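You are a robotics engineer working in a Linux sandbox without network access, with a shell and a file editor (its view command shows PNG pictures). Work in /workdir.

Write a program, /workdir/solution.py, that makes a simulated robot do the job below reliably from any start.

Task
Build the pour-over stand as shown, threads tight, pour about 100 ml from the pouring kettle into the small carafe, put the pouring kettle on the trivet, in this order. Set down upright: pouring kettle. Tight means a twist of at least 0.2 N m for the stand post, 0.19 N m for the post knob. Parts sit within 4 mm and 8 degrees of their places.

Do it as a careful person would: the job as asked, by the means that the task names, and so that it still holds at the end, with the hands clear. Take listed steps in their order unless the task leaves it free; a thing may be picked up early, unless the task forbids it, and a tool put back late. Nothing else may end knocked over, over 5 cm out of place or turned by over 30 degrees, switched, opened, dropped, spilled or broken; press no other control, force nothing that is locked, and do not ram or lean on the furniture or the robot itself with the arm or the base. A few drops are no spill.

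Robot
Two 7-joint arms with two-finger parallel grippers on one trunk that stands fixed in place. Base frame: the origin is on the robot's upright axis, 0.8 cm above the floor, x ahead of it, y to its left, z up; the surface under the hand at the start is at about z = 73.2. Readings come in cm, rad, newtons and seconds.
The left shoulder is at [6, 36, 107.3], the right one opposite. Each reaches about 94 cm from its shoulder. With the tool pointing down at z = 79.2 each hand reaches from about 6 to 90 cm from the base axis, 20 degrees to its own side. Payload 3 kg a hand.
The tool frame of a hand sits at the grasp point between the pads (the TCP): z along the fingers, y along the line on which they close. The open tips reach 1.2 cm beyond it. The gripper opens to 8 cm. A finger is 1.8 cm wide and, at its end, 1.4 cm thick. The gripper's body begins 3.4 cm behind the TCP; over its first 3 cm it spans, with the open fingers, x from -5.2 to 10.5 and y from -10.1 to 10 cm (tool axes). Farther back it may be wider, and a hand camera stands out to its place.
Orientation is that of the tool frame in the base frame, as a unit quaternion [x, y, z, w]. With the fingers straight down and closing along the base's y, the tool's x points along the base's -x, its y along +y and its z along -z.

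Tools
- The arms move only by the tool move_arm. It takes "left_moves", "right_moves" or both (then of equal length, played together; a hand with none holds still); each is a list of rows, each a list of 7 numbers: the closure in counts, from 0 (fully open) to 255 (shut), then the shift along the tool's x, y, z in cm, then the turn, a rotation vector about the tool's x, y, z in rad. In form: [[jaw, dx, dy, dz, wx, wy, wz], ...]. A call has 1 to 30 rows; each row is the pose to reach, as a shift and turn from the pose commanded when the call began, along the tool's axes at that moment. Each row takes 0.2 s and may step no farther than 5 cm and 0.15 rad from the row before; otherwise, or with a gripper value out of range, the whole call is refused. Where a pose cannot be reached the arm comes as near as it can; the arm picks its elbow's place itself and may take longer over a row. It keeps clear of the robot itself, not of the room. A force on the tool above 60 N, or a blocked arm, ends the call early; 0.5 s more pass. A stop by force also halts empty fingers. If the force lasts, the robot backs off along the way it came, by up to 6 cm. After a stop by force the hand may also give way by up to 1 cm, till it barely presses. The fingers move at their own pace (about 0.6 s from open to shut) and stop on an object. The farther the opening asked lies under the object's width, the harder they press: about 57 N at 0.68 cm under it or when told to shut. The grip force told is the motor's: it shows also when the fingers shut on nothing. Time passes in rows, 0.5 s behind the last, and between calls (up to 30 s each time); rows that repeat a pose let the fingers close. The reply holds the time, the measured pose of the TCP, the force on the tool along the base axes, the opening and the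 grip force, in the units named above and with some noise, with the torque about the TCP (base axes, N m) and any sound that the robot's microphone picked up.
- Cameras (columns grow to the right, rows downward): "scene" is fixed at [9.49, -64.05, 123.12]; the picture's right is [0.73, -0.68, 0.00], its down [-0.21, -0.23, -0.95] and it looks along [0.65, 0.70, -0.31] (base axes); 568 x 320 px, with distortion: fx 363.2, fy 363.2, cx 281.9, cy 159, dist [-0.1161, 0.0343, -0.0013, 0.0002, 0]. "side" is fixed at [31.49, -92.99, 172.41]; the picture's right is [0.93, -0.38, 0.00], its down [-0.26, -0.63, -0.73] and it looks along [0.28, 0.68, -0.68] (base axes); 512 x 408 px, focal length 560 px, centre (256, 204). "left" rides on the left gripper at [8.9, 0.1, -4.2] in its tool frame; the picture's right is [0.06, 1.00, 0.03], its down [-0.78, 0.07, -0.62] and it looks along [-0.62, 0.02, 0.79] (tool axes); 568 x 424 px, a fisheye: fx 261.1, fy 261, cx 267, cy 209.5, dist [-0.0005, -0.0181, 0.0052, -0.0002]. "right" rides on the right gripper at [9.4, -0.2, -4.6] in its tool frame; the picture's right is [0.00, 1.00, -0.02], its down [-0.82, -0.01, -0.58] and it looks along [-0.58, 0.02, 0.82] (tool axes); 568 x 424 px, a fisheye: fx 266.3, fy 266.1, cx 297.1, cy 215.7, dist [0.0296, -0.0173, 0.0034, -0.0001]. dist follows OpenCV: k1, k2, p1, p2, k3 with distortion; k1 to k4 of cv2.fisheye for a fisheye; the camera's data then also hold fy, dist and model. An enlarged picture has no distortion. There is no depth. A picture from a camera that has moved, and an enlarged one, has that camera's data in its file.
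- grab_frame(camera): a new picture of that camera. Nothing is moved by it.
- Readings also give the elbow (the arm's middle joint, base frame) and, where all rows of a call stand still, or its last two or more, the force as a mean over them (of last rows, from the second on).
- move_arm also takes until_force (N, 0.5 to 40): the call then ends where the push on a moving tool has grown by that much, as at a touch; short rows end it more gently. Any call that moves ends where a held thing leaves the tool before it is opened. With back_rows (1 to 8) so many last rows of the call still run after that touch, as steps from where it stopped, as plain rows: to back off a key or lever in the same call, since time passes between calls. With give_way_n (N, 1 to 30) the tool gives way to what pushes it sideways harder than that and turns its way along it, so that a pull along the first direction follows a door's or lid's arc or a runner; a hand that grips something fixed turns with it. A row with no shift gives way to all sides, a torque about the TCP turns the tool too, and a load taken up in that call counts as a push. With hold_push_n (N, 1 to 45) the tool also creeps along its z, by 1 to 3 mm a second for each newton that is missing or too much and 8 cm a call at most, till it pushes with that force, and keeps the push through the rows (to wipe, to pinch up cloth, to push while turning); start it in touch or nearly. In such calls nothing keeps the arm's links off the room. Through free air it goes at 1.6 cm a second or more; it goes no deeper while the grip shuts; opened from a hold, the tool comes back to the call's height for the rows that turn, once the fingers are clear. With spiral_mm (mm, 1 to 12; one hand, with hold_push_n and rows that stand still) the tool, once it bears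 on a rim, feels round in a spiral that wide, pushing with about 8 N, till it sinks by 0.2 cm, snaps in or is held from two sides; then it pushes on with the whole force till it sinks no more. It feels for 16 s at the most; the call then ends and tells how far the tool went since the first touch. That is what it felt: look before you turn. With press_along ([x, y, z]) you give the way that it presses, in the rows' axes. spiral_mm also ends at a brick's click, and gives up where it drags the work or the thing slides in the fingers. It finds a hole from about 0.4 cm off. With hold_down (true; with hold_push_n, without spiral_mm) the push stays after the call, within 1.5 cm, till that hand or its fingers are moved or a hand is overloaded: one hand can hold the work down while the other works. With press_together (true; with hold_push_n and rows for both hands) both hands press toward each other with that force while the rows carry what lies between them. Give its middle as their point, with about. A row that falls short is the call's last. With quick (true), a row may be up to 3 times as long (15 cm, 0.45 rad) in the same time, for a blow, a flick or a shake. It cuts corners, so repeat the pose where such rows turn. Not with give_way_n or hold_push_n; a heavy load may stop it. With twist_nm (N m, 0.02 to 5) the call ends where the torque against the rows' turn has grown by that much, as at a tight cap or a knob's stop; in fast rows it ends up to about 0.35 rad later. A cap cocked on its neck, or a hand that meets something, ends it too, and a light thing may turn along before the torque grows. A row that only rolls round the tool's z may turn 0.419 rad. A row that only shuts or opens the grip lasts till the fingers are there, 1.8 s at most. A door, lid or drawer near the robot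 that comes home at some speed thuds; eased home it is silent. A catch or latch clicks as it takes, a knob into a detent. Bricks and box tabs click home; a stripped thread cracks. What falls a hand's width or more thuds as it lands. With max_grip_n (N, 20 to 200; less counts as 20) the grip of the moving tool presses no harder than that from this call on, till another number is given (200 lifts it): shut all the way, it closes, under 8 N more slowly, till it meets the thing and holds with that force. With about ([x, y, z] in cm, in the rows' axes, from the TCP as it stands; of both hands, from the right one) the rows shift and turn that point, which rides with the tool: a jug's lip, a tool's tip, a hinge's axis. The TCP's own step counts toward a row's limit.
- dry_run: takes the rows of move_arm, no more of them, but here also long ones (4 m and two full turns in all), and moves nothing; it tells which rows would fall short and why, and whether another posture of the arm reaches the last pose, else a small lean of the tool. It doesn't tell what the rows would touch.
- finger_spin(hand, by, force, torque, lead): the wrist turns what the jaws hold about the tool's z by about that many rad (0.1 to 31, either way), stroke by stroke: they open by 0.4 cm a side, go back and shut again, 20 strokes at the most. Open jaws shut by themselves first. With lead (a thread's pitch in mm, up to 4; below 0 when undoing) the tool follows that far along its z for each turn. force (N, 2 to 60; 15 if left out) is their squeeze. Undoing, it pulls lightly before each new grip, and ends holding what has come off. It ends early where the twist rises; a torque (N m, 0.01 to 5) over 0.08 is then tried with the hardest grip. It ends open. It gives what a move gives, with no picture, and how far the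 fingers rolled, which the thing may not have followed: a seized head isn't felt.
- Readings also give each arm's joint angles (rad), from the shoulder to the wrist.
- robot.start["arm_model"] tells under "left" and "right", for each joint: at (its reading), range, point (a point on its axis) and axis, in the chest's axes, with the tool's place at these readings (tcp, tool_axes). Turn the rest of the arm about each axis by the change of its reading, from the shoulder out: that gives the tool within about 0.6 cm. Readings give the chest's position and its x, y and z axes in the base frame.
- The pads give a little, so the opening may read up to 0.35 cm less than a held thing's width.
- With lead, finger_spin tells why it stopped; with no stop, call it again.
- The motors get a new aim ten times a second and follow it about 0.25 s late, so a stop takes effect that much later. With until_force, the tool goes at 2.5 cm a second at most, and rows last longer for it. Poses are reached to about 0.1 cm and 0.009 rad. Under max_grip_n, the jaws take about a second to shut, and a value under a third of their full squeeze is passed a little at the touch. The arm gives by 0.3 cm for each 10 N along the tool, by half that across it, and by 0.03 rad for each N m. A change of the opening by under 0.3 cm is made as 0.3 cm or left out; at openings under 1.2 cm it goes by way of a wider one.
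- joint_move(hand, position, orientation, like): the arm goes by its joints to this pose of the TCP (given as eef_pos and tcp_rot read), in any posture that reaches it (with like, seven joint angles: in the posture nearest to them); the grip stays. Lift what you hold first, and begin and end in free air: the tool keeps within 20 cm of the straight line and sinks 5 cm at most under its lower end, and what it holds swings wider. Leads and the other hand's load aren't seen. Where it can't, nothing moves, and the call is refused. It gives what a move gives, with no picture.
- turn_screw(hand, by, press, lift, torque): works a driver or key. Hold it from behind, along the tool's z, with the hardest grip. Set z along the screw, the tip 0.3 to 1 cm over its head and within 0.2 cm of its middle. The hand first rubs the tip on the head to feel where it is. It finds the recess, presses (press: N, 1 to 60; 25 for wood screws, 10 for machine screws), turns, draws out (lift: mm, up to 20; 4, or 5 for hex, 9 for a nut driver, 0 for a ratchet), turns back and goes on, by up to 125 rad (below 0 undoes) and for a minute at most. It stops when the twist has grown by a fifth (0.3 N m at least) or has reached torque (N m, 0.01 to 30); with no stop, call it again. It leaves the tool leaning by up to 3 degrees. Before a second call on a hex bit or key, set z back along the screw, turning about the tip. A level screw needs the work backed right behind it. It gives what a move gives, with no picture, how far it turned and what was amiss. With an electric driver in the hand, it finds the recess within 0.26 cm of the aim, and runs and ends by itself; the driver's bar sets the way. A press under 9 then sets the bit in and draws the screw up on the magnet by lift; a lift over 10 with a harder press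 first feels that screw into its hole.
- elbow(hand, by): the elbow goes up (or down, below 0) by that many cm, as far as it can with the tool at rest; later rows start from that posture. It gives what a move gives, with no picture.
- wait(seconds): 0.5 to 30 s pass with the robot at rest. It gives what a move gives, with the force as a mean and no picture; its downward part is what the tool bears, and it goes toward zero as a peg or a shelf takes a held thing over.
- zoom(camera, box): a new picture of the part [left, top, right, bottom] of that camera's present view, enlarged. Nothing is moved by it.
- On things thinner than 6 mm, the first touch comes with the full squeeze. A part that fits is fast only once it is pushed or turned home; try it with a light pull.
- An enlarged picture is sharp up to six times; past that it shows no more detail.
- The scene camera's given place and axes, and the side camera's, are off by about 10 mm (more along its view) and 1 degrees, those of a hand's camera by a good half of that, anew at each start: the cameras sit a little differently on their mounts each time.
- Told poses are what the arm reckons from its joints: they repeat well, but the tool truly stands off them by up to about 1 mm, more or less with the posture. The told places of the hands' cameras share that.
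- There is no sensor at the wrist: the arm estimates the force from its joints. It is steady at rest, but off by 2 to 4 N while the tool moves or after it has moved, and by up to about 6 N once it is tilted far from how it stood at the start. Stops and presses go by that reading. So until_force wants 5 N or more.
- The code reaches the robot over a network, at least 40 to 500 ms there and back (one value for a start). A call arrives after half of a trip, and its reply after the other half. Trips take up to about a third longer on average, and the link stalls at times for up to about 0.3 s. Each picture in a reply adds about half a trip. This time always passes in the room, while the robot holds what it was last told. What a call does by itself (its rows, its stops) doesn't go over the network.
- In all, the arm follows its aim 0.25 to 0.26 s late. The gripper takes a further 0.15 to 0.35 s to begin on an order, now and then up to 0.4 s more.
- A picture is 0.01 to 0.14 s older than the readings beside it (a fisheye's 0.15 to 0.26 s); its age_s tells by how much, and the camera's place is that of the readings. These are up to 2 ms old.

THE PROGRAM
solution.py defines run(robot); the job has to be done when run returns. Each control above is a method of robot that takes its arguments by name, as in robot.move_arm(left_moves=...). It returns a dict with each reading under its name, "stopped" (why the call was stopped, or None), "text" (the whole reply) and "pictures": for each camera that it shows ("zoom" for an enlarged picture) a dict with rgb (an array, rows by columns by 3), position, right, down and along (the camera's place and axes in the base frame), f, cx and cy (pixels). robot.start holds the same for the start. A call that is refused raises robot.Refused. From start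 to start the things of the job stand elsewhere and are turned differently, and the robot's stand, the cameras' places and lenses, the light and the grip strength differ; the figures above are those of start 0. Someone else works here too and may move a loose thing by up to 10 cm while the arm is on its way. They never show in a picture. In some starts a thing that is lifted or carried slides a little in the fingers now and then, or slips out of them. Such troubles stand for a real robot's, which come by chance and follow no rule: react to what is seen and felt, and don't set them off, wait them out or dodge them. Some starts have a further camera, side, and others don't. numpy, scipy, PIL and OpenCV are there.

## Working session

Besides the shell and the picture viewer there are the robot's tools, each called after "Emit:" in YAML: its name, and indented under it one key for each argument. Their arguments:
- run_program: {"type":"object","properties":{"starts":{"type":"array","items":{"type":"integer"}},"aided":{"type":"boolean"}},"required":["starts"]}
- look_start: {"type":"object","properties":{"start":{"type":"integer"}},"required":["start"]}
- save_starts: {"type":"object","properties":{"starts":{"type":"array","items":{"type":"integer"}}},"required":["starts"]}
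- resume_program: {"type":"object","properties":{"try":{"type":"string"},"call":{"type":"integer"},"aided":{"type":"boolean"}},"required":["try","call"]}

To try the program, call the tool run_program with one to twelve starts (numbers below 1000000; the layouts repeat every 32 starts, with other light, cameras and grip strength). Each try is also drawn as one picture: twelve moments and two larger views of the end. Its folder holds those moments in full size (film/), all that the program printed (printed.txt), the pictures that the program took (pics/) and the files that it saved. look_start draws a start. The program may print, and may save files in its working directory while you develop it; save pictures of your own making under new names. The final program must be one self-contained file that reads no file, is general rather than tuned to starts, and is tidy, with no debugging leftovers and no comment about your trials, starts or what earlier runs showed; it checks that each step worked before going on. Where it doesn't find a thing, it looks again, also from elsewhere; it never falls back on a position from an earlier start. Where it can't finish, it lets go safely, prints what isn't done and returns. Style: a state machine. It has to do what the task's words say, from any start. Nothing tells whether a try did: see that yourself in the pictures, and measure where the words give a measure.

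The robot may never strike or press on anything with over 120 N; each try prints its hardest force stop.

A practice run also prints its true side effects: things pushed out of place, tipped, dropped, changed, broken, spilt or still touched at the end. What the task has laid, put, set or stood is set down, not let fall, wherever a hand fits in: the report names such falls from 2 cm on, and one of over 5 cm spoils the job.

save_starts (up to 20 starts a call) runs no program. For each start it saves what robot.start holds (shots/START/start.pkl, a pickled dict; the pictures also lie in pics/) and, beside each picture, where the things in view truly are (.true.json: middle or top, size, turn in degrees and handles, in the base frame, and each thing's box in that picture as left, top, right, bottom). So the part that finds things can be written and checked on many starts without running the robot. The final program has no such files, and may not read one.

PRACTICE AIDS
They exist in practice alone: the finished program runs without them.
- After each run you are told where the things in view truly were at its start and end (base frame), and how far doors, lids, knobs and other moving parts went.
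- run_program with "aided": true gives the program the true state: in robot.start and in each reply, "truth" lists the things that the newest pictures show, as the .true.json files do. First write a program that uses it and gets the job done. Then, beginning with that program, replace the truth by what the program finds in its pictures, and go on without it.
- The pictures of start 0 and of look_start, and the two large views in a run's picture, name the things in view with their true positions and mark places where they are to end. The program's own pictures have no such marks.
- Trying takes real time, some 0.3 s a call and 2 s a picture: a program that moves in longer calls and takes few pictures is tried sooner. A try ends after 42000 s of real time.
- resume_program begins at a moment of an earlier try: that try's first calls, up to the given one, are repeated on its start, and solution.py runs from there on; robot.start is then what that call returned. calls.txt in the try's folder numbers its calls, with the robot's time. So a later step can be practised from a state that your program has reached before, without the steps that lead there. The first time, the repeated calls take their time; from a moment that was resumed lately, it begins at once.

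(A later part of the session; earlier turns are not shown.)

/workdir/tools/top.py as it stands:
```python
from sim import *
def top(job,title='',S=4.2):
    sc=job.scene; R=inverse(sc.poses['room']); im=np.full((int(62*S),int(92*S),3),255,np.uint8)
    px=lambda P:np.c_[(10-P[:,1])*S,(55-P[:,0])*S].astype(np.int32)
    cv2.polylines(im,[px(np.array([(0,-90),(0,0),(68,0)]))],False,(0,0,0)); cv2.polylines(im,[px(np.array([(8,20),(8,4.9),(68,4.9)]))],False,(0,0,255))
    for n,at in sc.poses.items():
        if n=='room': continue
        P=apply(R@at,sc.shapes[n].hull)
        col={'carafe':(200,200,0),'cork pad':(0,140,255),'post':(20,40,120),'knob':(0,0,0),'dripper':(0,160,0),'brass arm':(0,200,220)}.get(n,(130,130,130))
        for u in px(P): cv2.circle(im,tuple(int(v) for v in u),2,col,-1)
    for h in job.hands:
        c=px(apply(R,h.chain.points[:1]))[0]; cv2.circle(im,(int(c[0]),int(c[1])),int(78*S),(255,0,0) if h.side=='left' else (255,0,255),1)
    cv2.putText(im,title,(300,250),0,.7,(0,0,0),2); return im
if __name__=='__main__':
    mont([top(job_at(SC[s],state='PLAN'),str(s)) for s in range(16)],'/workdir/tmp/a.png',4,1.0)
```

```bash
cd /workdir && sed -n 331,600p src/h_job.py
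```

```text
        scene, name, hand = self.scene, self.name, self.hand
        if self.troubles:
            middle = apply(scene.poses[name], scene.shapes[name].middle)
            self.face(hand, middle, [28, 36], [45, 60], (), scene.built + [name])
        picture, covers = hand.look(self.outline(name, self.part.parent)), self.covers(name)
        self.measure(hand, "trivet" if name == "kettle" else "base", picture=picture)
        freedom = {"brass arm": (0.1, 0.1, 0.03, 0.05, 0.05, 0.2), "carafe": (1, 1, 0.2, 0.1, 0.1, 0),
                   "kettle": (1, 1, 0.05, 0.01, 0.01, 0.2)}.get(name, (1, 1, 0.05, 0.01, 0.01, 0))
        at = fit(scene.shapes[name], scene.poses[name], [picture], freedom, covers, scene.poses[name])
        scene.poses[name], likeness = at, scene.likeness(name, at, [picture], covers) or 0
        dev("check", name=name, at=at, off=place(at) - place(scene.seat(name)), rot=np.degrees(rotvec(inverse(scene.seat(name)) @ at)), like=likeness)  # DEV
        if name == "knob": dev("armyaw", rot=np.degrees(rotvec(inverse(scene.seat("brass arm")) @ fit(scene.shapes["brass arm"], scene.seat("brass arm"), [picture], (0.3, 0.3, 0.05, 0.01, 0.01, 0.2), self.covers("brass arm")))))  # DEV
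        if not self.part.thread and (likeness < 0.8 or not scene.is_seated(name)):
            scene.built, self.doubts = [other for other in scene.built if other != name], self.doubts + 1
            raise Trouble(f"the {name} is not in its place", name)
        scene.add_to_stand(name)
        return self.step_done()

    def pour(self):
        """Tips the kettle bit by bit over the dripper while the other hand's camera watches the level in the carafe."""
        hand, helper, scene = self.hand, self.helper, self.scene
        helper.grip(8)
        self.travel(helper, self.planner.ranked(helper, *self.planner.level_views(helper, yaw_of(self.goal))))
        base = scene.poses["base"]
        self.measure(helper, "base")
        view, carafe = self.outline("cork pad", "carafe"), scene.poses["carafe"]
        if apart(base, scene.poses["base"])[0] < 1:
            scene.move("base", base)  # so low a view tells the distance too poorly to aim the spout by
        self.empty = self.empty or (helper.look(view), carafe)
        hand.way_out, step, looks = hand.tool, 0.0, 0
        while looks or self.poured < WANTED_ML - 4:
            if not looks:
                self.tilt, expected = self.tilt + step, self.poured + step * ML_PER_RAD
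            if self.tilt > MOST_TILT + 0.1:
                raise Trouble("the kettle gives too little water")
            self.measure_hold(0.3)
            self.tip(self.tilt, 0.01 * bool(looks))
            hand.stay(10)
            wet, volumes, merit = water_levels((helper.look(view), carafe), self.empty)
            merit *= (volumes > 12) * (0.4 + 0.6 * ramp(abs(volumes - expected), 60, 25))
            self.poured = volumes[merit.argmax()] if merit.max() > 0.2 else expected * wet
            dev("pour", tilt=np.degrees(self.tilt), poured=self.poured, ml=volumes[merit.argmax()], wet=wet, merit=merit.max())  # DEV
            # the water runs on for a while after each step
            looks = (looks + 1) % 4 if 0 < self.poured < WANTED_ML + 18 else 0
            step = np.clip(0.85 * (WANTED_ML + 1 - self.poured) / ML_PER_RAD, 0.007, 0.04)
        self.tip(0.0)
        hand.way_out = None
        return self.step_done()

    def recover(self):
        """Gets both hands into free air, and notes a thing that has left the fingers."""
        hand, scene = self.hand, self.scene
        if not scene.poses:
            return State.CALIBRATE
        if hand.held and self.dropped():
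            hand.stay(4)
            if hand.gap > 0.6:  # it has slid till the fingers caught another part of it
                hand.hold = inverse(hand.tool) @ shift(z=-2) @ hand.tool @ hand.hold
                self.put_down()
            at = self.pose_of(hand.held)
            fall = apply(at, scene.shapes[hand.held].hull)[:, 2].min() - scene.table
            scene.poses[hand.held] = shift(z=-fall) @ at
            self.lost, hand.held = list(dict.fromkeys([hand.held, *self.lost])), None
            if fall < BACK_OFF and hand.way_out is None:
                hand.way_out = hand.tool @ shift(z=2 - BACK_OFF)
        if not hand.held:
            hand.grip(self.opening)
        elif self.troubles % 3 == 0:
            self.stops = self.resting_places()
        if self.posture is not None and self.troubles > bool(self.lost) + 2 * bool(hand.held):
            self.planner.shunned.append((hand, self.posture))
        for each in (self.helper, hand):
            self.withdraw(each)
        hemmed_in = hand.tool[2, 3] < scene.table + 20 and self.planner.hand_room(hand.tool[None], hand.gap)[0] < 1
        if hemmed_in and self.troubles > 1:
            hand.follow([shift(z=6) @ hand.tool], 0.1, until_force=8)
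        return State.SEARCH if len(scene.poses) > 3 else State.SURVEY

    def let_go(self):
        """Gives up, and puts a held thing down."""
        self.recover()
        if self.hand.held:
            self.put_down()
            self.scene.poses[self.name] = self.pose_of(self.name)
            self.release()
        return State.PARK

    def park(self):
        for hand in (self.hand, self.helper) if self.scene.poses else ():
            self.make_way(hand)
        return State.END

    # ------------------------------------------------------------ what the states share

    def step_done(self):
        self.todo.pop(0)
        self.troubles = self.errands = self.misses = self.doubts = self.screwed = 0
        self.planner.shunned, self.stops = [], None
        return State.PLAN

    def resting_places(self):
        """Where the held thing may be put down: on the bare table, or where it lay."""
        places = self.scene.free_places(self.hand.held).reshape(-1, 4, 4)
        lay_loose = self.origin[2, 3] < self.scene.table + 0.5 or abs(self.origin[2, 2]) < 0.5
        return np.concatenate([places, [self.origin]]) if lay_loose or not len(places) else places

    def set_back(self):
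        """Lowers what has just been lifted to where it stood, so that it can be taken in another way."""
        hand, name = self.hand, self.name
        hand.follow([self.taken_at], 0.1, until_force=14)
        self.scene.poses[name], hand.held, hand.way_out = self.origin, None, self.taken_at @ shift(z=-BACK_OFF)
        self.planner.shunned.append((hand, self.posture))
        self.lost.append(name)

    def put_down(self):
        """Lowers the held thing till it bears: where it was taken, on a free place, or else on what is under it."""
        hand, self.stops = self.hand, self.resting_places()
        if norm((place(self.pose_of(hand.held)) - place(self.origin))[:2]) > 1:
            with suppress(Trouble, self.robot.Refused):
                self.withdraw(hand)
                self.carry()
        hand.follow([shift(z=self.scene.table - 4 - self.pose_of(hand.held)[2, 3]) @ hand.tool], 0.05, until_force=6)
        hand.way_out = hand.tool @ shift(z=-BACK_OFF)

    def travel(self, hand, postures, back=0.0, up=0.0):
        """Takes the hand to the first of the postures to which there is a free way, but that far back and up.
        Gives the tool's pose in that posture."""
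        for posture in postures:
            tool = hand.chain.tool_at(posture)
            route = self.planner.route(hand, hand.chain.led(posture, shift(z=up) @ tool @ shift(z=-back)))
            if route is not None:
                for start, goal in zip(route, route[1:]):
                    hand.swing(start, goal)
                hand.stay(1)
                return tool
        raise Trouble(f"no free way was found for the {hand.side} arm")

    def face(self, hand, *view):
        self.travel(hand, self.planner.ranked(hand, *self.planner.viewpoints(hand, *view)))

    def withdraw(self, hand):
        if hand.way_out is not None:
            way_out, hand.way_out = hand.way_out, None
            hand.glide([way_out if hand.held else frame(place(way_out), way_out[:3, 2], hand.tool[:3, 0])], 0.2)

    def make_way(self, hand):
        """Parks the other arm at its side, unless it holds something."""
        other = hand.other
        posture = np.array([0.55 * other.outward * other.chain.axes[0, 2], -0.5, 0, 1.8, 0, 1.7,
                            np.clip(other.q[6], -2, 0.5)])
        if not other.held and abs(other.q - posture).max() > 0.25:
            self.travel(other, [posture])

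    def stroke(self, length, torque, push, yaw):
        """Turns what the fingers hold clockwise, with a push that keeps the base at its yaw.
        It is tight if it withstands the torque four times running, or if it drags the pressed base round,
        which takes more than a tight twist."""
        hand, scene = self.hand, self.scene
        for angle, step, twist in [(length, min(length / 7, 0.16), min(torque, 0.32)),
                                   (0.2, 0.03, torque), (0.13, 0.02, torque), (0.13, 0.02, torque)]:
            wound = hand.wound()
            withstood = "torque" in (hand.roll(angle, step, hold_push_n=push, twist_nm=twist) or "")
            self.screwed += max(hand.wound() - wound, 0)
            self.measure(hand, "base")
            telling = self.to_go < STROKE and (withstood or angle < 0.3)
            dragged = wrap(yaw - yaw_of(scene.poses["base"])) > (0.06 if telling else 0.14)
            dev("twist", withstood=withstood, drag=np.degrees(wrap(yaw - yaw_of(scene.poses["base"]))), to_go=self.to_go)  # DEV
            if dragged or not withstood:
                return dragged
        return True

    def square_arm(self):
        """Brings the ring to right over the carafe: onward by the tight knob, or back by the other hand's nudge."""
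        scene, covers, seat = self.scene, self.covers("brass arm"), self.scene.seat("brass arm")
        freedom = (0.15, 0.15, 0.1, 0.005, 0.01, 0.1)
        for _ in range(3):
            pictures = [hand.look(self.outline("brass arm")) for hand in self.hands]
            poses = [fit(scene.shapes["brass arm"], at, pictures, freedom, covers, at, (0.4, 0.2, 0.1))
                     for at in seat @ turn(z=np.arange(-0.12, 0.05, 0.04))]
            merit = [scene.likeness("brass arm", at, pictures, covers) or 0 for at in poses]
            yaw = yaw_of(inverse(seat) @ poses[np.argmax(merit)])
            dev("square", yaw=np.degrees(yaw), like=max(merit))  # DEV
            if abs(yaw) < 0.015 or max(merit) < 0.7:
                return
            if yaw > 0:
                self.hand.roll(yaw + 0.01, 0.01)
            else:
                nudge = seat @ turn(z=min(-yaw, 0.06)) @ inverse(seat)
                self.helper.follow([nudge @ self.helper.tool], 0.05, until_force=12)

    def centre_ring(self):
        """Draws the ring back over the carafe by the dripper in it, if it has been pushed the loosening way."""
        base = self.scene.poses["base"]
        aside = (inverse(base) @ self.pose_of("dripper"))[1, 3]
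        dev("ring", aside=aside)  # DEV
        if aside > 0.25:
            self.hand.follow([pose(-aside * base[:3, 1]) @ self.hand.tool], 0.035, until_force=8)

    def tip(self, tilt, leeway=0.0):
        """Turns the kettle about the tip of its spout to this tilt, unless it is within the leeway of it."""
        hand = self.hand
        now = -np.arcsin((hand.tool @ hand.hold)[2, 0])
        if abs(tilt - now) > leeway:
            tilts = np.linspace(now, tilt, int(abs(tilt - now) / 0.1) + 2)[1:]
            hand.glide([self.planner.pouring(yaw_of(self.goal), each) @ inverse(hand.hold) for each in tilts], 0.2)

    def pose_of(self, name):
        return self.hand.tool @ self.hand.hold if name == self.hand.held else self.scene.poses[name]

    def outline(self, *names):
        """Points round these things, for a picture to take in."""
        points = np.concatenate([apply(self.pose_of(name), self.scene.shapes[name].hull) for name in names])
        return (points + 1.2 * AROUND[:, None]).reshape(-1, 3)

    def covers(self, name):
        """What may hide a thing."""
        held = self.hand.held
        load = [] if held in (None, name) else [(self.scene.shapes[held], self.pose_of(held))]
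        return self.scene.solids(name) + load

    def measure(self, hand, *names, picture=None):
        """Sets the poses of resting things by a picture from close by."""
        scene, picture = self.scene, picture or hand.look(self.outline(*names))
        for name in names:
            covers = self.covers(name)
            poses = [scene.refit(name, scene.poses[name], [picture], covers, wide + (0.8, 0.4, 0.2, 0.12))
                     for wide in ((), (2, 1.2))]
            near, far = (scene.likeness(name, at, [picture], covers) for at in poses)
            if near is not None:
                at, likeness = (poses[1], far) if far and far > max(near + 0.08, 1) else (poses[0], near)
                dev("measure", name=name, at=at, by=place(at) - place(scene.poses[name]), like=likeness, wide=likeness != near or None)  # DEV
                if likeness < (0.9 if name in ("base", "post", "brass arm") else 0.7) - 0.04 * self.troubles:
                    raise Trouble(f"the {name} is not where it was", "base" if name in scene.built else name)
                scene.move(name, at)

    def check_surroundings(self, hand):
        """Makes sure that the loose things in view of either hand still stand where they were seen."""
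        load = [(self.scene.shapes[hand.held], self.pose_of(hand.held))] if hand.held else []
        for each in (hand, hand.other)[:max(3 - self.troubles, 0)]:
            doubted = self.scene.moved([each.look()], load)
            if moved := [name for name in doubted if name in self.scene.moved([each.look(self.outline(name))], load)]:
                raise Trouble(f"the {moved[0]} has been moved", *moved)

    def dropped(self):
        return abs(self.hand.gap - self.width) > 0.35

    def off_goal(self):
        return place(self.hand.tool @ self.hand.hold) - place(self.goal)

    def measure_hold(self, leeway=0.0):
        """Sees how the thing sits in the fingers and notes a change beyond the leeway. Gives how far it has turned."""
        hand, name, scene = self.hand, self.name, self.scene
        if self.dropped():
            raise Trouble(f"the {name} has left the fingers")
        likeness, hold = seen = scene.refit_held(name, hand.hold, hand.look(self.outline(name)))
        if likeness < 1.0:
            likeness, hold = max(seen, scene.refit_held(name, hand.hold, hand.look(), True), key=lambda seen: seen[0])
        change = hold @ inverse(hand.hold)  # DEV
        dev("hold", name=name, at=hand.tool @ hold, by=place(change), rot=np.degrees(rotvec(change)), like=likeness)  # DEV
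        if likeness < 0.7 - 0.1 * self.troubles:
            raise Trouble(f"the {name} is not seen in the fingers")
        angle, hull = apart(hand.hold, hold)[1], scene.shapes[name].hull
        if norm(apply(hold, hull) - apply(hand.hold, hull)).max() > leeway:
            hand.hold = hold
        return angle


def run(robot):
    Job(robot).run()
```

```bash
cd /workdir && cat src/g_planner.py
```

```text
from f_scene import *


# ---------------------------------------------------------------- planning

BACK_OFF, LIFT, CARRY_HEIGHT, MOST_TILT = 7.0, 4.0, 24.5, np.radians(44)
HARD, FARTHEST_STUD = 5.0, 77.8
SPOUT_TIP = np.array([SPOUT[-1][0], 0, SPOUT[-1][1]])


def strain(clearance, slack):
    """The cost of working with this much room (cm) and joint slack (rad); infinite where there is too little."""
    clearance, slack = np.minimum(clearance, 3) - 0.15, np.minimum(slack, 0.6) - 0.03
    return np.where((clearance > 0) & (slack > 0), 1 / (abs(clearance) + 0.1) + 0.25 / (abs(slack) + 0.02), np.inf)


def rise_over(name):
    """How high above its seat a thing is brought before it is set in."""
    return PARTS[name].thread + PARTS[name].entry + 3.2


class Errand(NamedTuple):
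    """Which hand takes which thing and how; stops are the poses in which it may be put down, if not at its seat."""
    cost: float
    name: str
    hand: Hand
    grasp: np.ndarray
    width: float
    posture: np.ndarray
    stops: np.ndarray


class Planner:
    """Chooses grasps, postures, viewpoints and ways that keep clear of everything."""

    def __init__(self, scene, hands, coming=()):
        self.scene, self.hands, self.coming = scene, hands, coming
        self.shunned, self.chance = [], np.random.default_rng(0)

    def within(self, scene):
        return Planner(scene, self.hands)

    def hand_room(self, tools, gap, but=()):
        """The hand's clearance at these poses; the finger tips may come close to the table."""
        balls = hand_balls(gap)
        middles = apply(tools, balls[:, :3])
        height = self.scene.headroom(middles) - balls[:, 3]
        height[:, :-len(PALM)] += 1.5 * (height[:, :-len(PALM)] > 0.2)
        room = height.min(1)
        above = np.flatnonzero(room > 0)
        for some in np.split(above, range(200, len(above), 200)):
            room[some] = np.minimum(room[some], self.scene.clearance(middles[some], balls[:, 3], but))
        return room

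    def load_room(self, name, poses, but=()):
        hull = self.scene.shapes[name].hull
        points = apply(poses, hull[thin_out(hull, 1.6)])
        return np.minimum(points[..., 2].min(1) - self.scene.table, self.scene.clearance(points, 0.3, [name, *but]))

    def other_room(self, hand, middles, radii):
        """For each set of balls, the distance from the other arm and what it holds, now and in its coming postures."""
        other = hand.other
        postures = np.array([other.q, *self.coming])
        theirs, sizes = other.chain.bulk(postures)
        if other.held:
            hull = self.scene.shapes[other.held].hull
            load = apply(other.chain.forward(postures)[0] @ other.hold, hull[thin_out(hull, 6)])
            theirs, sizes = np.concatenate([theirs, load], 1), np.r_[sizes, np.ones(load.shape[1])]
        return np.min([(norm(middles[:, :, None] - balls) - radii[:, None] - sizes).min((1, 2)) for balls in theirs], 0)

    def arm_room(self, hand, q, alone=False):
        """The arm's clearance from the room, from the robot's body and, unless it is alone, from the other arm."""
        middles, radii = hand.chain.bulk(q)
        arm, size = middles[:, :len(FOREARM) + 3], radii[:len(FOREARM) + 3] + 0.5
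        room = np.min([self.scene.clearance(arm, size), (self.scene.headroom(arm) - size).min(1),
                       (box_distance(middles[:, 2:], [-20, -44, 0], [15, 44, 118]) - radii[2:]).min(1)], 0)
        return room if alone else np.minimum(room, self.other_room(hand, middles, radii) / 2)

    def reach(self, hand, tools, gap, but=(), rise=0.0, back=0.0, alone=True, leeway=0.0):
        """Costs and postures (tools, tries) of being at these poses, with a way up and a way back from each.
        The leeway is how much of the margin round the arm and hand may be used up."""
        legs = [shift(z=up * share) @ tools @ shift(z=-out * share)
                for up, out in ((rise, 0), (0, back)) if up or out for share in (0.4, 1)]
        room = np.full(len(tools), np.inf)
        for leg in [tools, *legs]:
            room[room > 0.15] = np.minimum(room[room > 0.15], self.hand_room(leg[room > 0.15], gap, but) + leeway)
        near = (room > 0.15) & (norm(apply(tools, [0, 0, -21]) - hand.chain.points[0]) < 82)
        near &= apply(tools, place(hand.camera.mount))[:, 2] > self.scene.table + 1.5
        cost, postures = np.full((len(tools), 6), np.inf), np.zeros((len(tools), 6, 7))
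        if near.any():
            postures[near], slack = hand.chain.solve(tools[near])
            i, k = np.nonzero(slack > 0.03)
            i, slack = np.flatnonzero(near)[i], slack[i, k]
            if len(i):
                q = postures[i, k]
                arm_room = self.arm_room(hand, q, alone)
                for leg in legs[1::2]:
                    then, its_slack = hand.chain.track(q, leg[i], 5)
                    slack = np.minimum(slack, its_slack)
                    arm_room = np.minimum(arm_room, self.arm_room(hand, then, alone))
                twist = 0.15 * abs(q[:, [2, 4]]).sum(1) + 0.03 * norm(q - hand.q)
                cost[i, k] = strain(np.minimum(room[i], arm_room + leeway), slack) + twist
        return cost, postures

    def dislike(self, name):
        """What each grasp of a thing costs against the best one; infinite where the open hand would touch the thing."""
        part = PARTS[name]
        balls = np.array([hand_balls(opening) for opening in part.openings])
        room = (self.scene.shapes[name].distance(apply(part.grasps, balls[..., :3])) - balls[..., 3]).min(1)
        cost = 1.2 * norm(part.grasps[:, :3, 2] - part.grasps[0, :3, 2]) * (name != "kettle")
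        if not part.round:  # held by one end, a thing sags between pads that close across its length
            cost += (9 + 12 * len(self.shunned)) * part.grasps[:, 1, 1] ** 2 * part.for_seat
        return np.where(room > -0.2, cost, np.inf)

    def handle(self, hand, name, poses, grasps, placing, leeway=0.0):
        """Costs and postures (grasps, poses, tries) of taking a thing up from these poses, or of placing it there."""
        part = PARTS[name]
        tools = (poses @ grasps[:, None]).reshape(-1, 4, 4)
        but, rise = ([name, part.parent], rise_over(name)) if placing else ([name], LIFT)
        cost, postures = self.reach(hand, tools, part.openings.max(), but, rise, BACK_OFF, leeway=leeway)
        return cost.reshape(len(grasps), len(poses), 6), postures.reshape(len(grasps), len(poses), 6, 7)

    def pouring(self, yaws, tilt):
        """The kettle's poses at this tilt, with the spout 1 cm off the dripper's rim and its tip near the middle."""
        tilted = shift(-0.7) @ turn(y=tilt) @ pose(-SPOUT_TIP)
        points = apply(tilted, self.scene.shapes["kettle"].surface[::5])
        outside = np.maximum(norm(points[:, :2]) - self.scene.shapes["dripper"].high[0], 0)
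        height = np.max(np.sqrt(1 - outside[outside < 1] ** 2) - points[outside < 1, 2], initial=2.0)
        return pose(place(self.scene.seat("dripper")) + UP * (DRIPPER_TOP + height)) @ turn(z=yaws) @ tilted

    def level_ways(self, hand, postures, starts, grasps, goals, pour, extra=0.0):
        """The best way to carry the kettle upright from one of the starts to one of the goals, and to pour or let go.
        Gives its cost, the numbers of its start and goal, and the tool's poses up to a place over the goal."""
        s, g, long_way = (v.ravel() for v in np.mgrid[:len(starts), :len(goals), :2])
        swing = wrap(yaw_of(goals[g]) - yaw_of(starts[s]))
        swing -= 2 * np.pi * np.sign(swing) * long_way
        s, g, swing = s[abs(swing) < 4.5], g[abs(swing) < 4.5], swing[abs(swing) < 4.5]
        first = shift(z=np.maximum(self.scene.table + LIFT - starts[s, 2, 3], 0)) @ starts[s] @ grasps[s]
        last = shift(z=0.0 if pour else LIFT) @ goals[g] @ grasps[s]
        high = [shift(z=self.scene.table + CARRY_HEIGHT - (end @ inverse(grasps[s]))[:, 2, 3]) @ end
                for end in (first, last)]
        high = [pose(unit((hand.chain.points[0] - place(top)) * [1, 1, 0]) * abs(top - end)[:, 2, 3:] * 0.25) @ top
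                for top, end in zip(high, (first, last))]
        unturned = pose(place(high[1])) @ turn(z=-swing) @ pose(rotation=high[1][:, :3, :3])
        way = [blend(first, high[0], share) for share in np.linspace(0, 1, 5)]
        for share in np.linspace(0, 1, 13)[1:]:
            between = blend(high[0], unturned, share)
            way.append(pose(place(between)) @ turn(z=swing * share) @ pose(rotation=between[:, :3, :3]))
        way += [blend(high[1], last, share) for share in np.linspace(0, 1, 5)[1:]]
        if pour:
            tail = [self.pouring(yaw_of(goals[g]), tilt) @ grasps[s] for tilt in np.linspace(0, MOST_TILT, 6)[1:]]
        else:
            tail = [goals[g] @ grasps[s] @ shift(z=-BACK_OFF * share) for share in (0, 0.5, 1)]
        tools = np.stack(way + tail, 1)
        q, slack = np.tile(postures[s, None], (1, tools.shape[1], 1)), np.ones(len(s))
        for k in range(tools.shape[1]):
            live = slack > 0.03
            if live.any():
                q[live, k], now = hand.chain.track(q[live, k - 1], tools[live, k], 3)
                slack[live] = np.minimum(slack[live], now)
        effort = 0.08 * norm(np.diff(q, axis=1)).sum(1) + np.broadcast_to(extra, (len(starts), len(goals)))[s, g]
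        hope, best = strain(3, slack) + effort, (np.inf, 0, 0, None)
        for i in np.argsort(hope)[:250]:
            if hope[i] + 0.3 < best[0]:
                loads = tools[i] @ inverse(grasps[s[i]])
                room = min(self.hand_room(tools[i], PARTS["kettle"].openings.max(), ["kettle"]).min(),
                           self.load_room("kettle", loads[:len(way) - 4 * pour]).min(),
                           self.arm_room(hand, q[i], True).min(),
                           self.load_room("kettle", loads, ["dripper"]).min() if pour else 3)
                if (cost := strain(room, slack[i]) + effort[i]) < best[0]:
                    best = cost, s[i], g[i], tools[i, :len(way)]
        return best

    def goals(self, name, pour):
        """The poses in which a thing may be brought to its place."""
        if pour:
            return self.pouring(np.arange(24) * np.pi / 12, 0.0)
        return shift(z=PARTS[name].thread) @ self.scene.seat(name) @ all_round(1 if name == "brass arm" else 24)

    def taking(self, name):
        """Costs and postures (hands, grasps, turns, tries) of taking a thing up from where it is."""
        poses = self.scene.poses[name] @ all_round(24 if PARTS[name].round else 1)
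        tries = [self.handle(hand, name, poses, PARTS[name].grasps, False) for hand in self.hands]
        cost, postures = map(np.array, zip(*tries))
        for hand, posture in self.shunned:
            cost[self.hands.index(hand)] += 3.0 * (norm(postures[self.hands.index(hand)] - posture) < 0.6)
        caught = self.load_room(name, shift(z=[2.5, 4, 5.5, 7]) @ poses[0], self.scene.built).min() < 0.3
        return cost + self.dislike(name)[:, None, None] + HARD * caught, postures

    def setting(self, name, places, final):
        """The costs (hands, grasps, places) of setting a thing down, in the best of each place's turns."""
        usable = PARTS[name].for_seat | (not final)
        cost = np.full((2, len(usable), len(places)), np.inf)
        for its_cost, hand in zip(cost, self.hands):
            tries = self.handle(hand, name, places.reshape(-1, 4, 4), PARTS[name].grasps[usable], final)[0]
            its_cost[usable] = tries.reshape(usable.sum(), *places.shape[:2], 6).min((2, 3))
        return cost

    def transfers(self, name, taking, places, extra, final, pour=False):
        """For each hand, the cheapest errand that brings a thing to one of the places, which have these extra costs."""
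        part, at, errands = PARTS[name], self.scene.poses[name], []
        setting = [None] * 2 if name == "kettle" else self.setting(name, places, final)
        for hand, cost, postures, then in zip(self.hands, *taking, setting):
            cost = np.where((part.for_seat | (not final))[:, None, None], cost, np.inf)
            if not np.isfinite(cost).any() or not len(places):
                continue
            if name == "kettle":
                g, t, k = np.unravel_index(np.argsort(cost, None), cost.shape)
                unlike = np.sort(np.unique(np.c_[g, np.round(postures[g, t, k] / 2)], axis=0, return_index=True)[1])
                g, t, k = (v[unlike][np.isfinite(cost[g, t, k][unlike])][:20] for v in (g, t, k))
                total, i, goal, _ = self.level_ways(hand, postures[g, t, k], np.tile(at, (len(g), 1, 1)),
                                                    part.grasps[g], places[:, 0], pour, cost[g, t, k, None] + extra)
                g, t, k = g[i], t[i], k[i]
            else:
                totals = cost[..., None] + (then + extra)[:, None, None]
                total, (g, t, k, goal) = totals.min(), np.unravel_index(totals.argmin(), totals.shape)
            grasp, stops = all_round(cost.shape[1])[t] @ part.grasps[g], None if final else places[goal]
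            errands.append(Errand(total, name, hand, grasp, part.widths[g], postures[g, t, k], stops))
        return errands

    def errands(self, name, pour=False, aside=False, away_from=None):
        """Ways to bring a thing to its seat, or to a place on the table from where that will be easier."""
        later, taking = self.within(self.scene.foreseen(name)), self.taking(name)
        goals = later.goals(name, pour)[:, None]
        errands = [] if aside else self.transfers(name, taking, goals, 0.0, True, pour)
        all_hard = all(errand.cost > 8 for errand in errands)
        if all_hard and np.isfinite(taking[0]).any() and not later.scene.is_seated(name):
            places = self.scene.free_places(name)
            there, finish = later.setting(name, places, False), later.setting(name, goals[::3], True).min(2)
            for _ in range(2):
                onward = (there + (self.dislike(name) + finish)[..., None]).min((0, 1)) + 3
                finish = np.minimum(finish, (there + onward).min(2, initial=np.inf))
            from_edge = (inverse(self.scene.poses["room"]) @ places[:, 0])[:, 0, 3]
            onward += 2 * ramp(abs(from_edge - 17), 4, 13)
            if away_from:
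                onward += self.hindrance(name, places[:, 0], away_from)
            errands += self.transfers(name, taking, places, onward, False)
        return [errand for errand in errands if np.isfinite(errand.cost)]

    def pulls(self, loose):
        """If the stand's top would be out of reach: ways to draw the bare base nearer, or to make room for that."""
        scene, stud = self.scene, self.scene.seat("post")
        hand = min(self.hands, key=lambda hand: norm(hand.chain.points[0] - place(stud)))
        way, askew = (hand.chain.points[0] - place(stud)) * [1, 1, 0], np.linspace(-0.6, 0.6, 7)
        if norm(way) < FARTHEST_STUD or len(scene.built) > 1:
            return []
        lengths = np.minimum((norm(way) - FARTHEST_STUD + 1) / np.cos(askew), 4.4)
        steps = apply(turn(z=askew), unit(way)) * lengths[:, None]
        goals = frame(place(stud) + steps, UP, 11 * stud[:3, 0] - steps) @ inverse(PARTS["post"].seat)
        hulls = apply(goals, scene.shapes["base"].hull)
        room = sum(np.minimum(scene.clearance(hulls, 0, ["base", *but]), 1) for but in ((), loose))
        best = np.argmax(room - 0.2 * abs(askew))
        for other in loose:
            if scene.shapes[other].distance(apply(inverse(scene.poses[other]), hulls[best])).min() < 0.4:
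                if asides := self.errands(other, False, True, "base"):
                    return asides
        cost, postures = self.reach(hand, scene.poses["base"] @ STUD.grasps, STUD.openings[0], ["base"], back=BACK_OFF)
        return [Errand(cost[g, k], "base", hand, STUD.grasps[g], STUD.widths[g], postures[g, k], goals[[best]])
                for g, k in np.argwhere(np.isfinite(cost))]

    def hardship(self, name, scene):
        return self.within(scene).taking(name)[0].min()

    def hindrance(self, name, places, wanted):
        """The cost of setting a thing aside in each of these poses, for the one that is wanted."""
        scene = self.scene.without()
        hull = apply(scene.poses[wanted], scene.shapes[wanted].hull)
        cost = 20 * ramp(norm(place(places)[:, None] - hull).min(1), 18, 8) ** 2
        cost[norm(place(places) - place(scene.poses[name])) < 4] = np.inf
        if wanted in PARTS and name in ("carafe", "dripper"):
            for i, at in enumerate(places):
                scene.poses[name] = at
                cost[i] += min(self.hardship(wanted, scene), 25)
        return cost

    def next_errand(self, name, pour):
        """What to do next for this thing. What is in the way, or would be shut in by the stand, goes aside first."""
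        scene = self.scene
        loose = [other for other in PARTS if other not in scene.built and other != "kettle"]

        def shut_in(other):
            bare = scene.without(*(each for each in loose if each != other))
            then = self.hardship(other, bare.foreseen(other))
            return then > HARD and self.hardship(other, bare) < then - 2

        if pulls := self.pulls(loose):
            return min(pulls, key=lambda errand: errand.cost)
        for wanted in [other for other in [*loose, "kettle"] if other != name and shut_in(other)] + [name]:
            errands, hardship = self.errands(wanted, pour, wanted != name), self.hardship(wanted, scene)
            if (hardship > HARD or not errands) and not scene.is_seated(wanted):
                others = [other for other in loose if other != wanted]
                for group in [*combinations(others, 1), *combinations(others, 2)]:
                    cleared = scene.without(*group)
                    if (self.hardship(wanted, cleared) < hardship - 2
                            or not errands and self.within(cleared).errands(wanted, pour, wanted != name)):
                        if asides := sum((self.errands(other, False, True, wanted) for other in group), []):
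                            errands = asides
                            break
            if errands:
                self.last_cost = min(errand.cost for errand in errands)  # DEV
                return min(errands, key=lambda errand: errand.cost)
        raise Trouble(f"no way was found to take the {name}", name)

    def viewpoints(self, hand, target, distances, slopes, earlier=(), subject=()):
        """Costs and postures in which the camera sees the target, best freely and away from the earlier eyes."""
        far, slope, bearing, roll = (v.ravel() for v in np.meshgrid(
            distances, np.radians(slopes), np.arange(18) * np.pi / 9, np.arange(4) * np.pi / 2))
        gaze = slanting(bearing, slope)
        eyes = target - gaze * far[:, None]
        tools = frame(eyes, gaze, UP) @ turn(z=roll) @ turn(y=0.4) @ pose(-place(hand.camera.mount))
        cost, postures = self.reach(hand, tools, 8, alone=False)
        lines = target + (eyes - target)[:, None] * np.linspace(0.15, 0.8, 14)[:, None]
        sight = np.minimum(self.scene.clearance(lines, 0, subject), self.other_room(hand, lines, np.zeros(1)) + 2)
        cost += 3 * ramp(sight, 4.5, 1)[:, None]
        for eye in earlier:
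            cost += 2 * ramp(norm(unit(eye - target) + gaze), 0.6, 0)[:, None]
        return cost, postures

    def level_views(self, hand, yaw):
        """Costs and postures in which a hand watches the carafe while the other one pours."""
        pourer = hand.other
        coming = [pourer.q]
        for tilt in np.linspace(0, MOST_TILT + 0.1, 4)[1:]:
            coming.append(pourer.chain.track(coming[-1][None], self.pouring([yaw], tilt) @ inverse(pourer.hold))[0][0])
        middle = place(self.scene.poses["carafe"]) + 4 * UP
        planner = Planner(self.scene, self.hands, coming[2:])
        return planner.viewpoints(hand, middle, [27, 36], [17, 25], (), self.scene.built[:3])

    def backstops(self, hand):
        """Costs and postures in which shut fingers bar the ring from turning, clear of the other hand as it spins."""
        angles = np.meshgrid([52, 60, 68, *range(75, 136, 15)], [3, 15, 27], [-15, 15, *range(-90, 91, 30)])
        bearing, slope, roll = np.radians(angles).reshape(3, -1)
        tools, ahead = frame(0 * UP, slanting(bearing, slope), -UP) @ turn(z=roll), heading(bearing)
        corners = apply(tools, [(x, y, 1.2) for x in (-0.7, 0.7) for y in (-1.3, 1.3)])
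        tools = self.scene.seat("brass arm") @ pose(
            [SPAN, 0, 0.3] - ahead * (3.4 + np.sum(corners * ahead[:, None], -1).max(1))[:, None]
            - UP * corners[..., 2].mean(1)[:, None] * 0.5) @ tools
        balls = np.r_[PALM, HAND_BULK[:3]]
        middles = apply(inverse(hand.other.tool) @ tools, balls[:, :3])
        swept = np.min([np.maximum(norm(middles[..., :2]) - radius, middles[..., 2] - depth) - balls[:, 3]
                        for radius, depth in ((11.2, -2.2), (4.8, 1.7))], (0, 2))
        cost, postures = self.reach(hand, tools, 0, ["brass arm"], back=BACK_OFF, alone=False)
        return cost + (strain(swept + 1, 1) + abs(bearing - 1.77) + 0.5 * abs(roll))[:, None], postures

    def ranked(self, hand, cost, postures):
        """A few unlike ones of the postures, the best first. It counts against one if the straight way is barred."""
        postures, cost, chosen = postures[np.isfinite(cost)], cost[np.isfinite(cost)], []
        if len(cost):
            room = [self.arm_room(hand, hand.q + (postures - hand.q) * share) for share in (0.3, 0.5, 0.7, 0.85)]
            cost += 2 * ramp(np.min(room, 0), 4, -2)
            self.last_cost = cost.min()  # DEV
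        for posture in postures[np.argsort(cost)]:
            if len(chosen) < 6 and all(norm(posture - other) > 1 for other in chosen):
                chosen.append(posture)
        return chosen

    def route(self, hand, goal):
        """Postures that lead to the goal posture through free air by straight moves of the joints, or None."""
        chain, ends = hand.chain, np.array([hand.q, goal])
        tools = chain.forward(ends)[0]
        inward, back = unit(([25, 0, 0] + 0.5 * chain.points[0] - place(tools)) * [1, 1, 0]), -tools[:, :3, 2]
        nodes = [ends, [(turned, -0.3, 0, 1.8, 0, 1.5, ends[:, 6].mean()) for turned in (-0.5, 0, 0.5)]]
        for offset in (UP + 0.1 * inward, UP + inward, 0.3 * UP + inward, inward - 0.3 * UP, 0.5 * UP + back, back):
            q = ends
            for far in (6, 13, 20, 28):
                q, slack = chain.track(q, pose(unit(offset) * far) @ tools, 5)
                nodes.append(q[slack > 0.03])
        nodes.append(np.linspace(*ends, 60) + self.chance.normal(0, 0.4, (60, 7)))
        nodes = np.concatenate(nodes)

        def room(q):
            poses = chain.forward(q)[0]
            least = np.minimum(self.hand_room(poses, hand.gap), self.arm_room(hand, q))
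            return np.minimum(least, self.load_room(hand.held, poses @ hand.hold)) if hand.held else least

        def risk(a, b):
            length = abs(a - b) @ [70, 70, 50, 55, 25, 25, 12] + 1e-6
            q = a + (b - a) * np.linspace(0, 1, int(length / 3) + 3)[:, None]
            if room(q[2::4]).min() < -1:
                return np.inf
            free, low = room(q), ramp(chain.forward(q)[0][:, 2, 3] - self.scene.table, 16, 8)
            if free.min() < min(1.0, free[0] - 0.1, free[-1] - 0.1):
                return np.inf
            return length * np.mean(0.12 * np.maximum(3.5 - free, 0) ** 2 + 0.1 * low)

        nodes = nodes[(room(nodes) > 1.0) & (chain.slack(nodes) > 0.03) | (np.arange(len(nodes)) < 2)]
        spots = place(chain.forward(nodes)[0])
        cost, known = 1.2 + 2 * norm(nodes[:, None] - nodes) + 0.04 * norm(spots[:, None] - spots), set()
        while True:
            before = csgraph.dijkstra(cost, indices=0, return_predecessors=True)[1]
            if before[1] < 0:
                return None
            path = [1]
            while path[0]:
                path.insert(0, before[path[0]])
            unknown = [(a, b) for a, b in zip(path, path[1:]) if (a, b) not in known]
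            if not unknown:
                return nodes[path]
            for a, b in unknown:
                cost[a, b] += risk(nodes[a], nodes[b])
                known.add((a, b))
```

```bash
cd /workdir && sleep 560; wc -l tmp/sim_d.txt; grep "TROUBLE\|CRASH\|\[" tmp/sim_d.txt | cut -c1-220 | head -40
```

```text
48 tmp/sim_d.txt
193 cork:R3.3 cara:Lv(6)13.0 cara:R1.6 (PLAN: no way was found to take the post) (PLAN: no way was found to take the post) TROUBLE | swing 35 cpu 13
195 cara:Rv(19)8.4 cork:R3.1 cara:R1.6 (PLAN: no way was found to take the post) (PLAN: no way was found to take the post) TROUBLE | swing 18 cpu 12
210 cork:R1.8 cara:R1.6 (PLAN: no way was found to take the post) (PLAN: no way was found to take the post) TROUBLE | swing 13 cpu 8
220 base:Rv(20)0.0 knob:Rv(6)10.2 cara:Rv(14)8.6 cork:L3.2 cara:R1.6 (PLAN: no way was found to take the post) (PLAN: no way was found to take the post) TROUBLE | swing 51 cpu 22
223 cork:L2.7 cara:L1.6 (PLAN: no way was found to take the post) (PLAN: no way was found to take the post) TROUBLE | swing 29 cpu 8
```

```bash
cd /workdir && cat tools/sim.py; cat tools/post1.py; cat tools/tops.py
```

```text
"""sim.py [starts]: runs the state machine on kinematics alone (no vision), from surveyed scenes"""
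from rl import *
SC={s:f'034:{s}' for s in (0,1,2,3,4,5,6,7,9,11,12)}; SC.update({14:'035:14',15:'035:15',10:'028',8:'036:8',13:'036:13'}); SC.update({s:f'059:{s}' for s in range(16,22)})
def mock(job,out):
    def swing(h,a,q): h.t+=abs(q-h.q).max()*3+.5; h.q,h.tool=q.copy(),h.chain.forward(q[None])[0][0]
    def follow(h,way,pace,**o):
        if 'until_force' in o and h.held: way=[shift(z=0.7)@way[-1]]
        a=h.tool
        for b in way:
            far,ang=apart(a,b)
            for s in np.linspace(0,1,int(far/.7+ang/.05)+2)[1:]:
                q,sl=h.chain.track(h.q[None],blend(a,b,s)[None])
                if sl[0]<0: out.append(f'[SLACK {job.state.name} {sl[0]:.2f}]')
                h.q=q[0]
            a=b
        h.tool=a.copy()
    def grip(h,o,f=200): h.gap=o if o else (job.width if h is job.hand else 0)
    Hand.swing,Hand.follow,Hand.grip=swing,follow,grip
    Hand.stay=lambda h,n,**o:None; Hand.look=lambda h,p=None:None
    def stroke(t,p,n,y): h=job.hand; h.follow([h.tool@turn(z=(1.3*len(job.todo)%4-h.wound())/2)],1); return True
    job.stroke=stroke; Hand.roll=lambda *a:None; Hand.reading=lambda h,n:h.reply.get(f"{h.side}_{n}")
    for h in job.hands: h.t=0
    job.measure=job.measure_hold=job.check_surroundings=job.square_arm=lambda *a:0
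    job.check=job.step_done
    job.search=lambda: job.lost.clear() or State.PLAN
    def pour():
        hand,helper,scene=job.hand,job.helper,job.scene; helper.grip(8)
        job.travel(helper,job.planner.ranked(helper,*job.planner.level_views(helper,yaw_of(job.goal)))); out.append('view%.1f'%getattr(job.planner,'last_cost',0))
        job.tip(MOST_TILT); r=job.planner.arm_room(hand,hand.q[None])[0]
        if r<1.5: out.append('[ARMS %.1f]'%r)
        job.tip(0.); return job.step_done()
    job.pour=pour
def simulate(job,first='cork pad'):
    out=[]; mock(job,out); job.todo=list(STEPS)[list(STEPS).index(first):]; job.scene=job.planner.scene=job.scene.foreseen(first.replace('water','kettle')); job.troubles=0; job.stops=None; t=time.process_time()
    while job.state is not State.END:
        st=job.state
        try: job.state=getattr(job,st.name.lower())()
        except Trouble as e:
            job.troubles+=1; job.lost+=list(e.lost); job.state=State.RECOVER; out.append(f'({st.name}: {e})')
            if job.troubles>(1 if st is State.PLAN else 6): out.append('TROUBLE'); break
            continue
        if st is State.PLAN and job.state is State.PICK: out.append('%s:%s%s%.1f'%(job.name[:4],job.hand.side[0].upper()+'_'*bool(apply(job.scene.poses[job.name]@job.grasp,PALM[:,:3])[:,2].min()<job.scene.table+2.3),'' if job.stops is None else 'v(%.0f)'%(inverse(job.scene.poses['room'])@job.stops[0])[0,3],getattr(job.planner,'last_cost',0)))
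        if st is State.SCREW and job.name=='knob': T=inverse(job.scene.seat('brass arm'))@job.helper.tool; out.append('stop%.1f@%.0f/%.0f/%.0f'%(job.planner.last_cost,*np.degrees([np.arctan2(T[1,2],T[0,2]),-np.arcsin(T[2,2]),np.arcsin(T[2,1])])))
    return ' '.join(out)+' | swing %.0f cpu %.0f'%(sum(h.t for h in job.hands),time.process_time()-t)
LAY=pickle.load(open('/workdir/tmp/layouts.pkl','rb')); BARE={}
def crossed(s):
    """L: a layout; i/j: things of layout i with the robot's stance of layout j; N>=100: a random mix"""
    if not BARE:
        for r in records(rundir('034:0')):
            if r[0]=='start': BARE['start']=r[1]
            if r[0]=='snap' and r[2]['state']=='PLAN': BARE['snap']=pickle.dumps(r[2]); break
        import sol; SH['s']=build_shapes(); sol.build_shapes=lambda:SH['s']
    job=D.job=Job(Fake(BARE['start'])); restore(job,pickle.loads(BARE['snap'])); sc=job.scene; S=sc.shapes
    i,j=(list(map(int,s.split('/')))*2)[:2]; clutter=apply(inverse(sc.poses['room']),sc.clutter); clutter=clutter[clutter[:,1]<-60]
    if i<100: M=LAY[j]['room']@inverse(LAY[i]['room']); sc.poses={n:M@at for n,at in LAY[i].items()}
    else:
        g=np.random.default_rng(i); far=lambda n,at:min(norm((apply(at,S[n].middle)-h.chain.points[0])[:2]) for h in job.hands)
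        while True:
            P=LAY[g.integers(32)]; sc.poses={n:P[n].copy() for n in ('room','base','leaflet','trivet')}
            for n in ['kettle','post','brass arm','dripper','carafe','cork pad','knob']:
                for _ in range(60):
                    Q=LAY[g.integers(32)]; at=P['room']@inverse(Q['room'])@Q[n]; c=apply(at,S[n].middle)
                    at=pose(c+[*g.normal(0,1.5,2),0])@turn(z=g.normal(0,.2 if n=='brass arm' else .5))@pose(-c)@at
                    H=apply(at,S[n].hull); r=apply(inverse(P['room'])@at,S[n].middle); m=1.5 if n in ('post','knob') else 2.5
                    if r[0]>m and r[1]<-m and far(n,at)<max(far(n,Q[n]) for Q in LAY.values()) and sc.clearance(H[None],0,depth=68)[0]>.3 and all(norm(H[:,None,:2]-apply(b,o.hull)[:,:2]).min()>1.3 for o,b in sc.solids()): sc.poses[n]=at; break
                else: break
            else: break
    sc.clutter=apply(sc.poses['room'],clutter); return job
if __name__=='__main__':
    from multiprocessing import Pool
    first=[a for a in sys.argv[1:] if not a[0].isdigit()]
    def one(s):
        try: return f'{s} '+simulate(crossed(s),*first)
        except Exception: return f'{s} CRASH '+traceback.format_exc()[-600:].replace('\n',' | ')
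    with Pool(2) as p:
        for l in p.imap(one,[v for v in sys.argv[1:] if v[0].isdigit()] or list(map(str,range(32)))): print(l,flush=True)
from top import *
def explain(job,name,scene=None):
    sc=scene or job.scene; pl=job.planner.within(sc); part=PARTS[name]
    poses=sc.poses[name]@all_round(24 if part.round else 1); tools=(poses@part.grasps[:,None]).reshape(-1,4,4)
    gap=part.openings.max(); r0=pl.hand_room(tools,gap,[name]); r1=pl.hand_room(shift(z=LIFT)@tools,gap,[name]); r2=pl.hand_room(tools@shift(z=-BACK_OFF),gap,[name])
    dis=np.repeat(pl.dislike(name),len(poses))
    print(name,'room pose',place(inverse(sc.poses['room'])@sc.poses[name]),(inverse(sc.poses['room'])@sc.poses[name])[:3,2],'n',len(tools),'at',(r0>.15).sum(),r0.max().round(2),'lift',((r0>.15)&(r1>.15)).sum(),'back',((r0>.15)&(r1>.15)&(r2>.15)).sum(),'liked',((np.minimum(np.minimum(r0,r1),r2)>.15)&np.isfinite(dis)).sum())
    t=pl.taking(name)[0]; print(' taking',t.min((1,2,3)),np.isfinite(t).any(3).sum((1,2)))
    for h,g,k in np.argwhere(np.isfinite(t).any(3))[:400:max(1,np.isfinite(t).any(3).sum()//12)]:
        T=inverse(sc.poses['room'])@poses[k]@part.grasps[g]; print('  ',h,g,k,place(part.grasps[g]),'z',T[:3,2],'x',T[:3,0],t[h,g,k].min().round(1))
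if __name__=='__main__':
    job=job_at('074:22',state='PLAN',step='post'); explain(job,'post')
    pl=job.planner; places=job.scene.free_places('post'); print(places.shape); R=inverse(job.scene.poses['room']); print([(place(R@p[0])[:2].round().tolist(),round(p[0][2,2])) for p in places])
    print(pl.setting('post',places,False).min(1).round(0))
    mont([top(job,'22')],'/workdir/tmp/a.png',1,1.0)
from top import *
ims=[]
for s in sys.argv[1:]:
    job=crossed(s); ims.append(top(job,s))
mont(ims,'/workdir/tmp/a.png',3,1.0)
```

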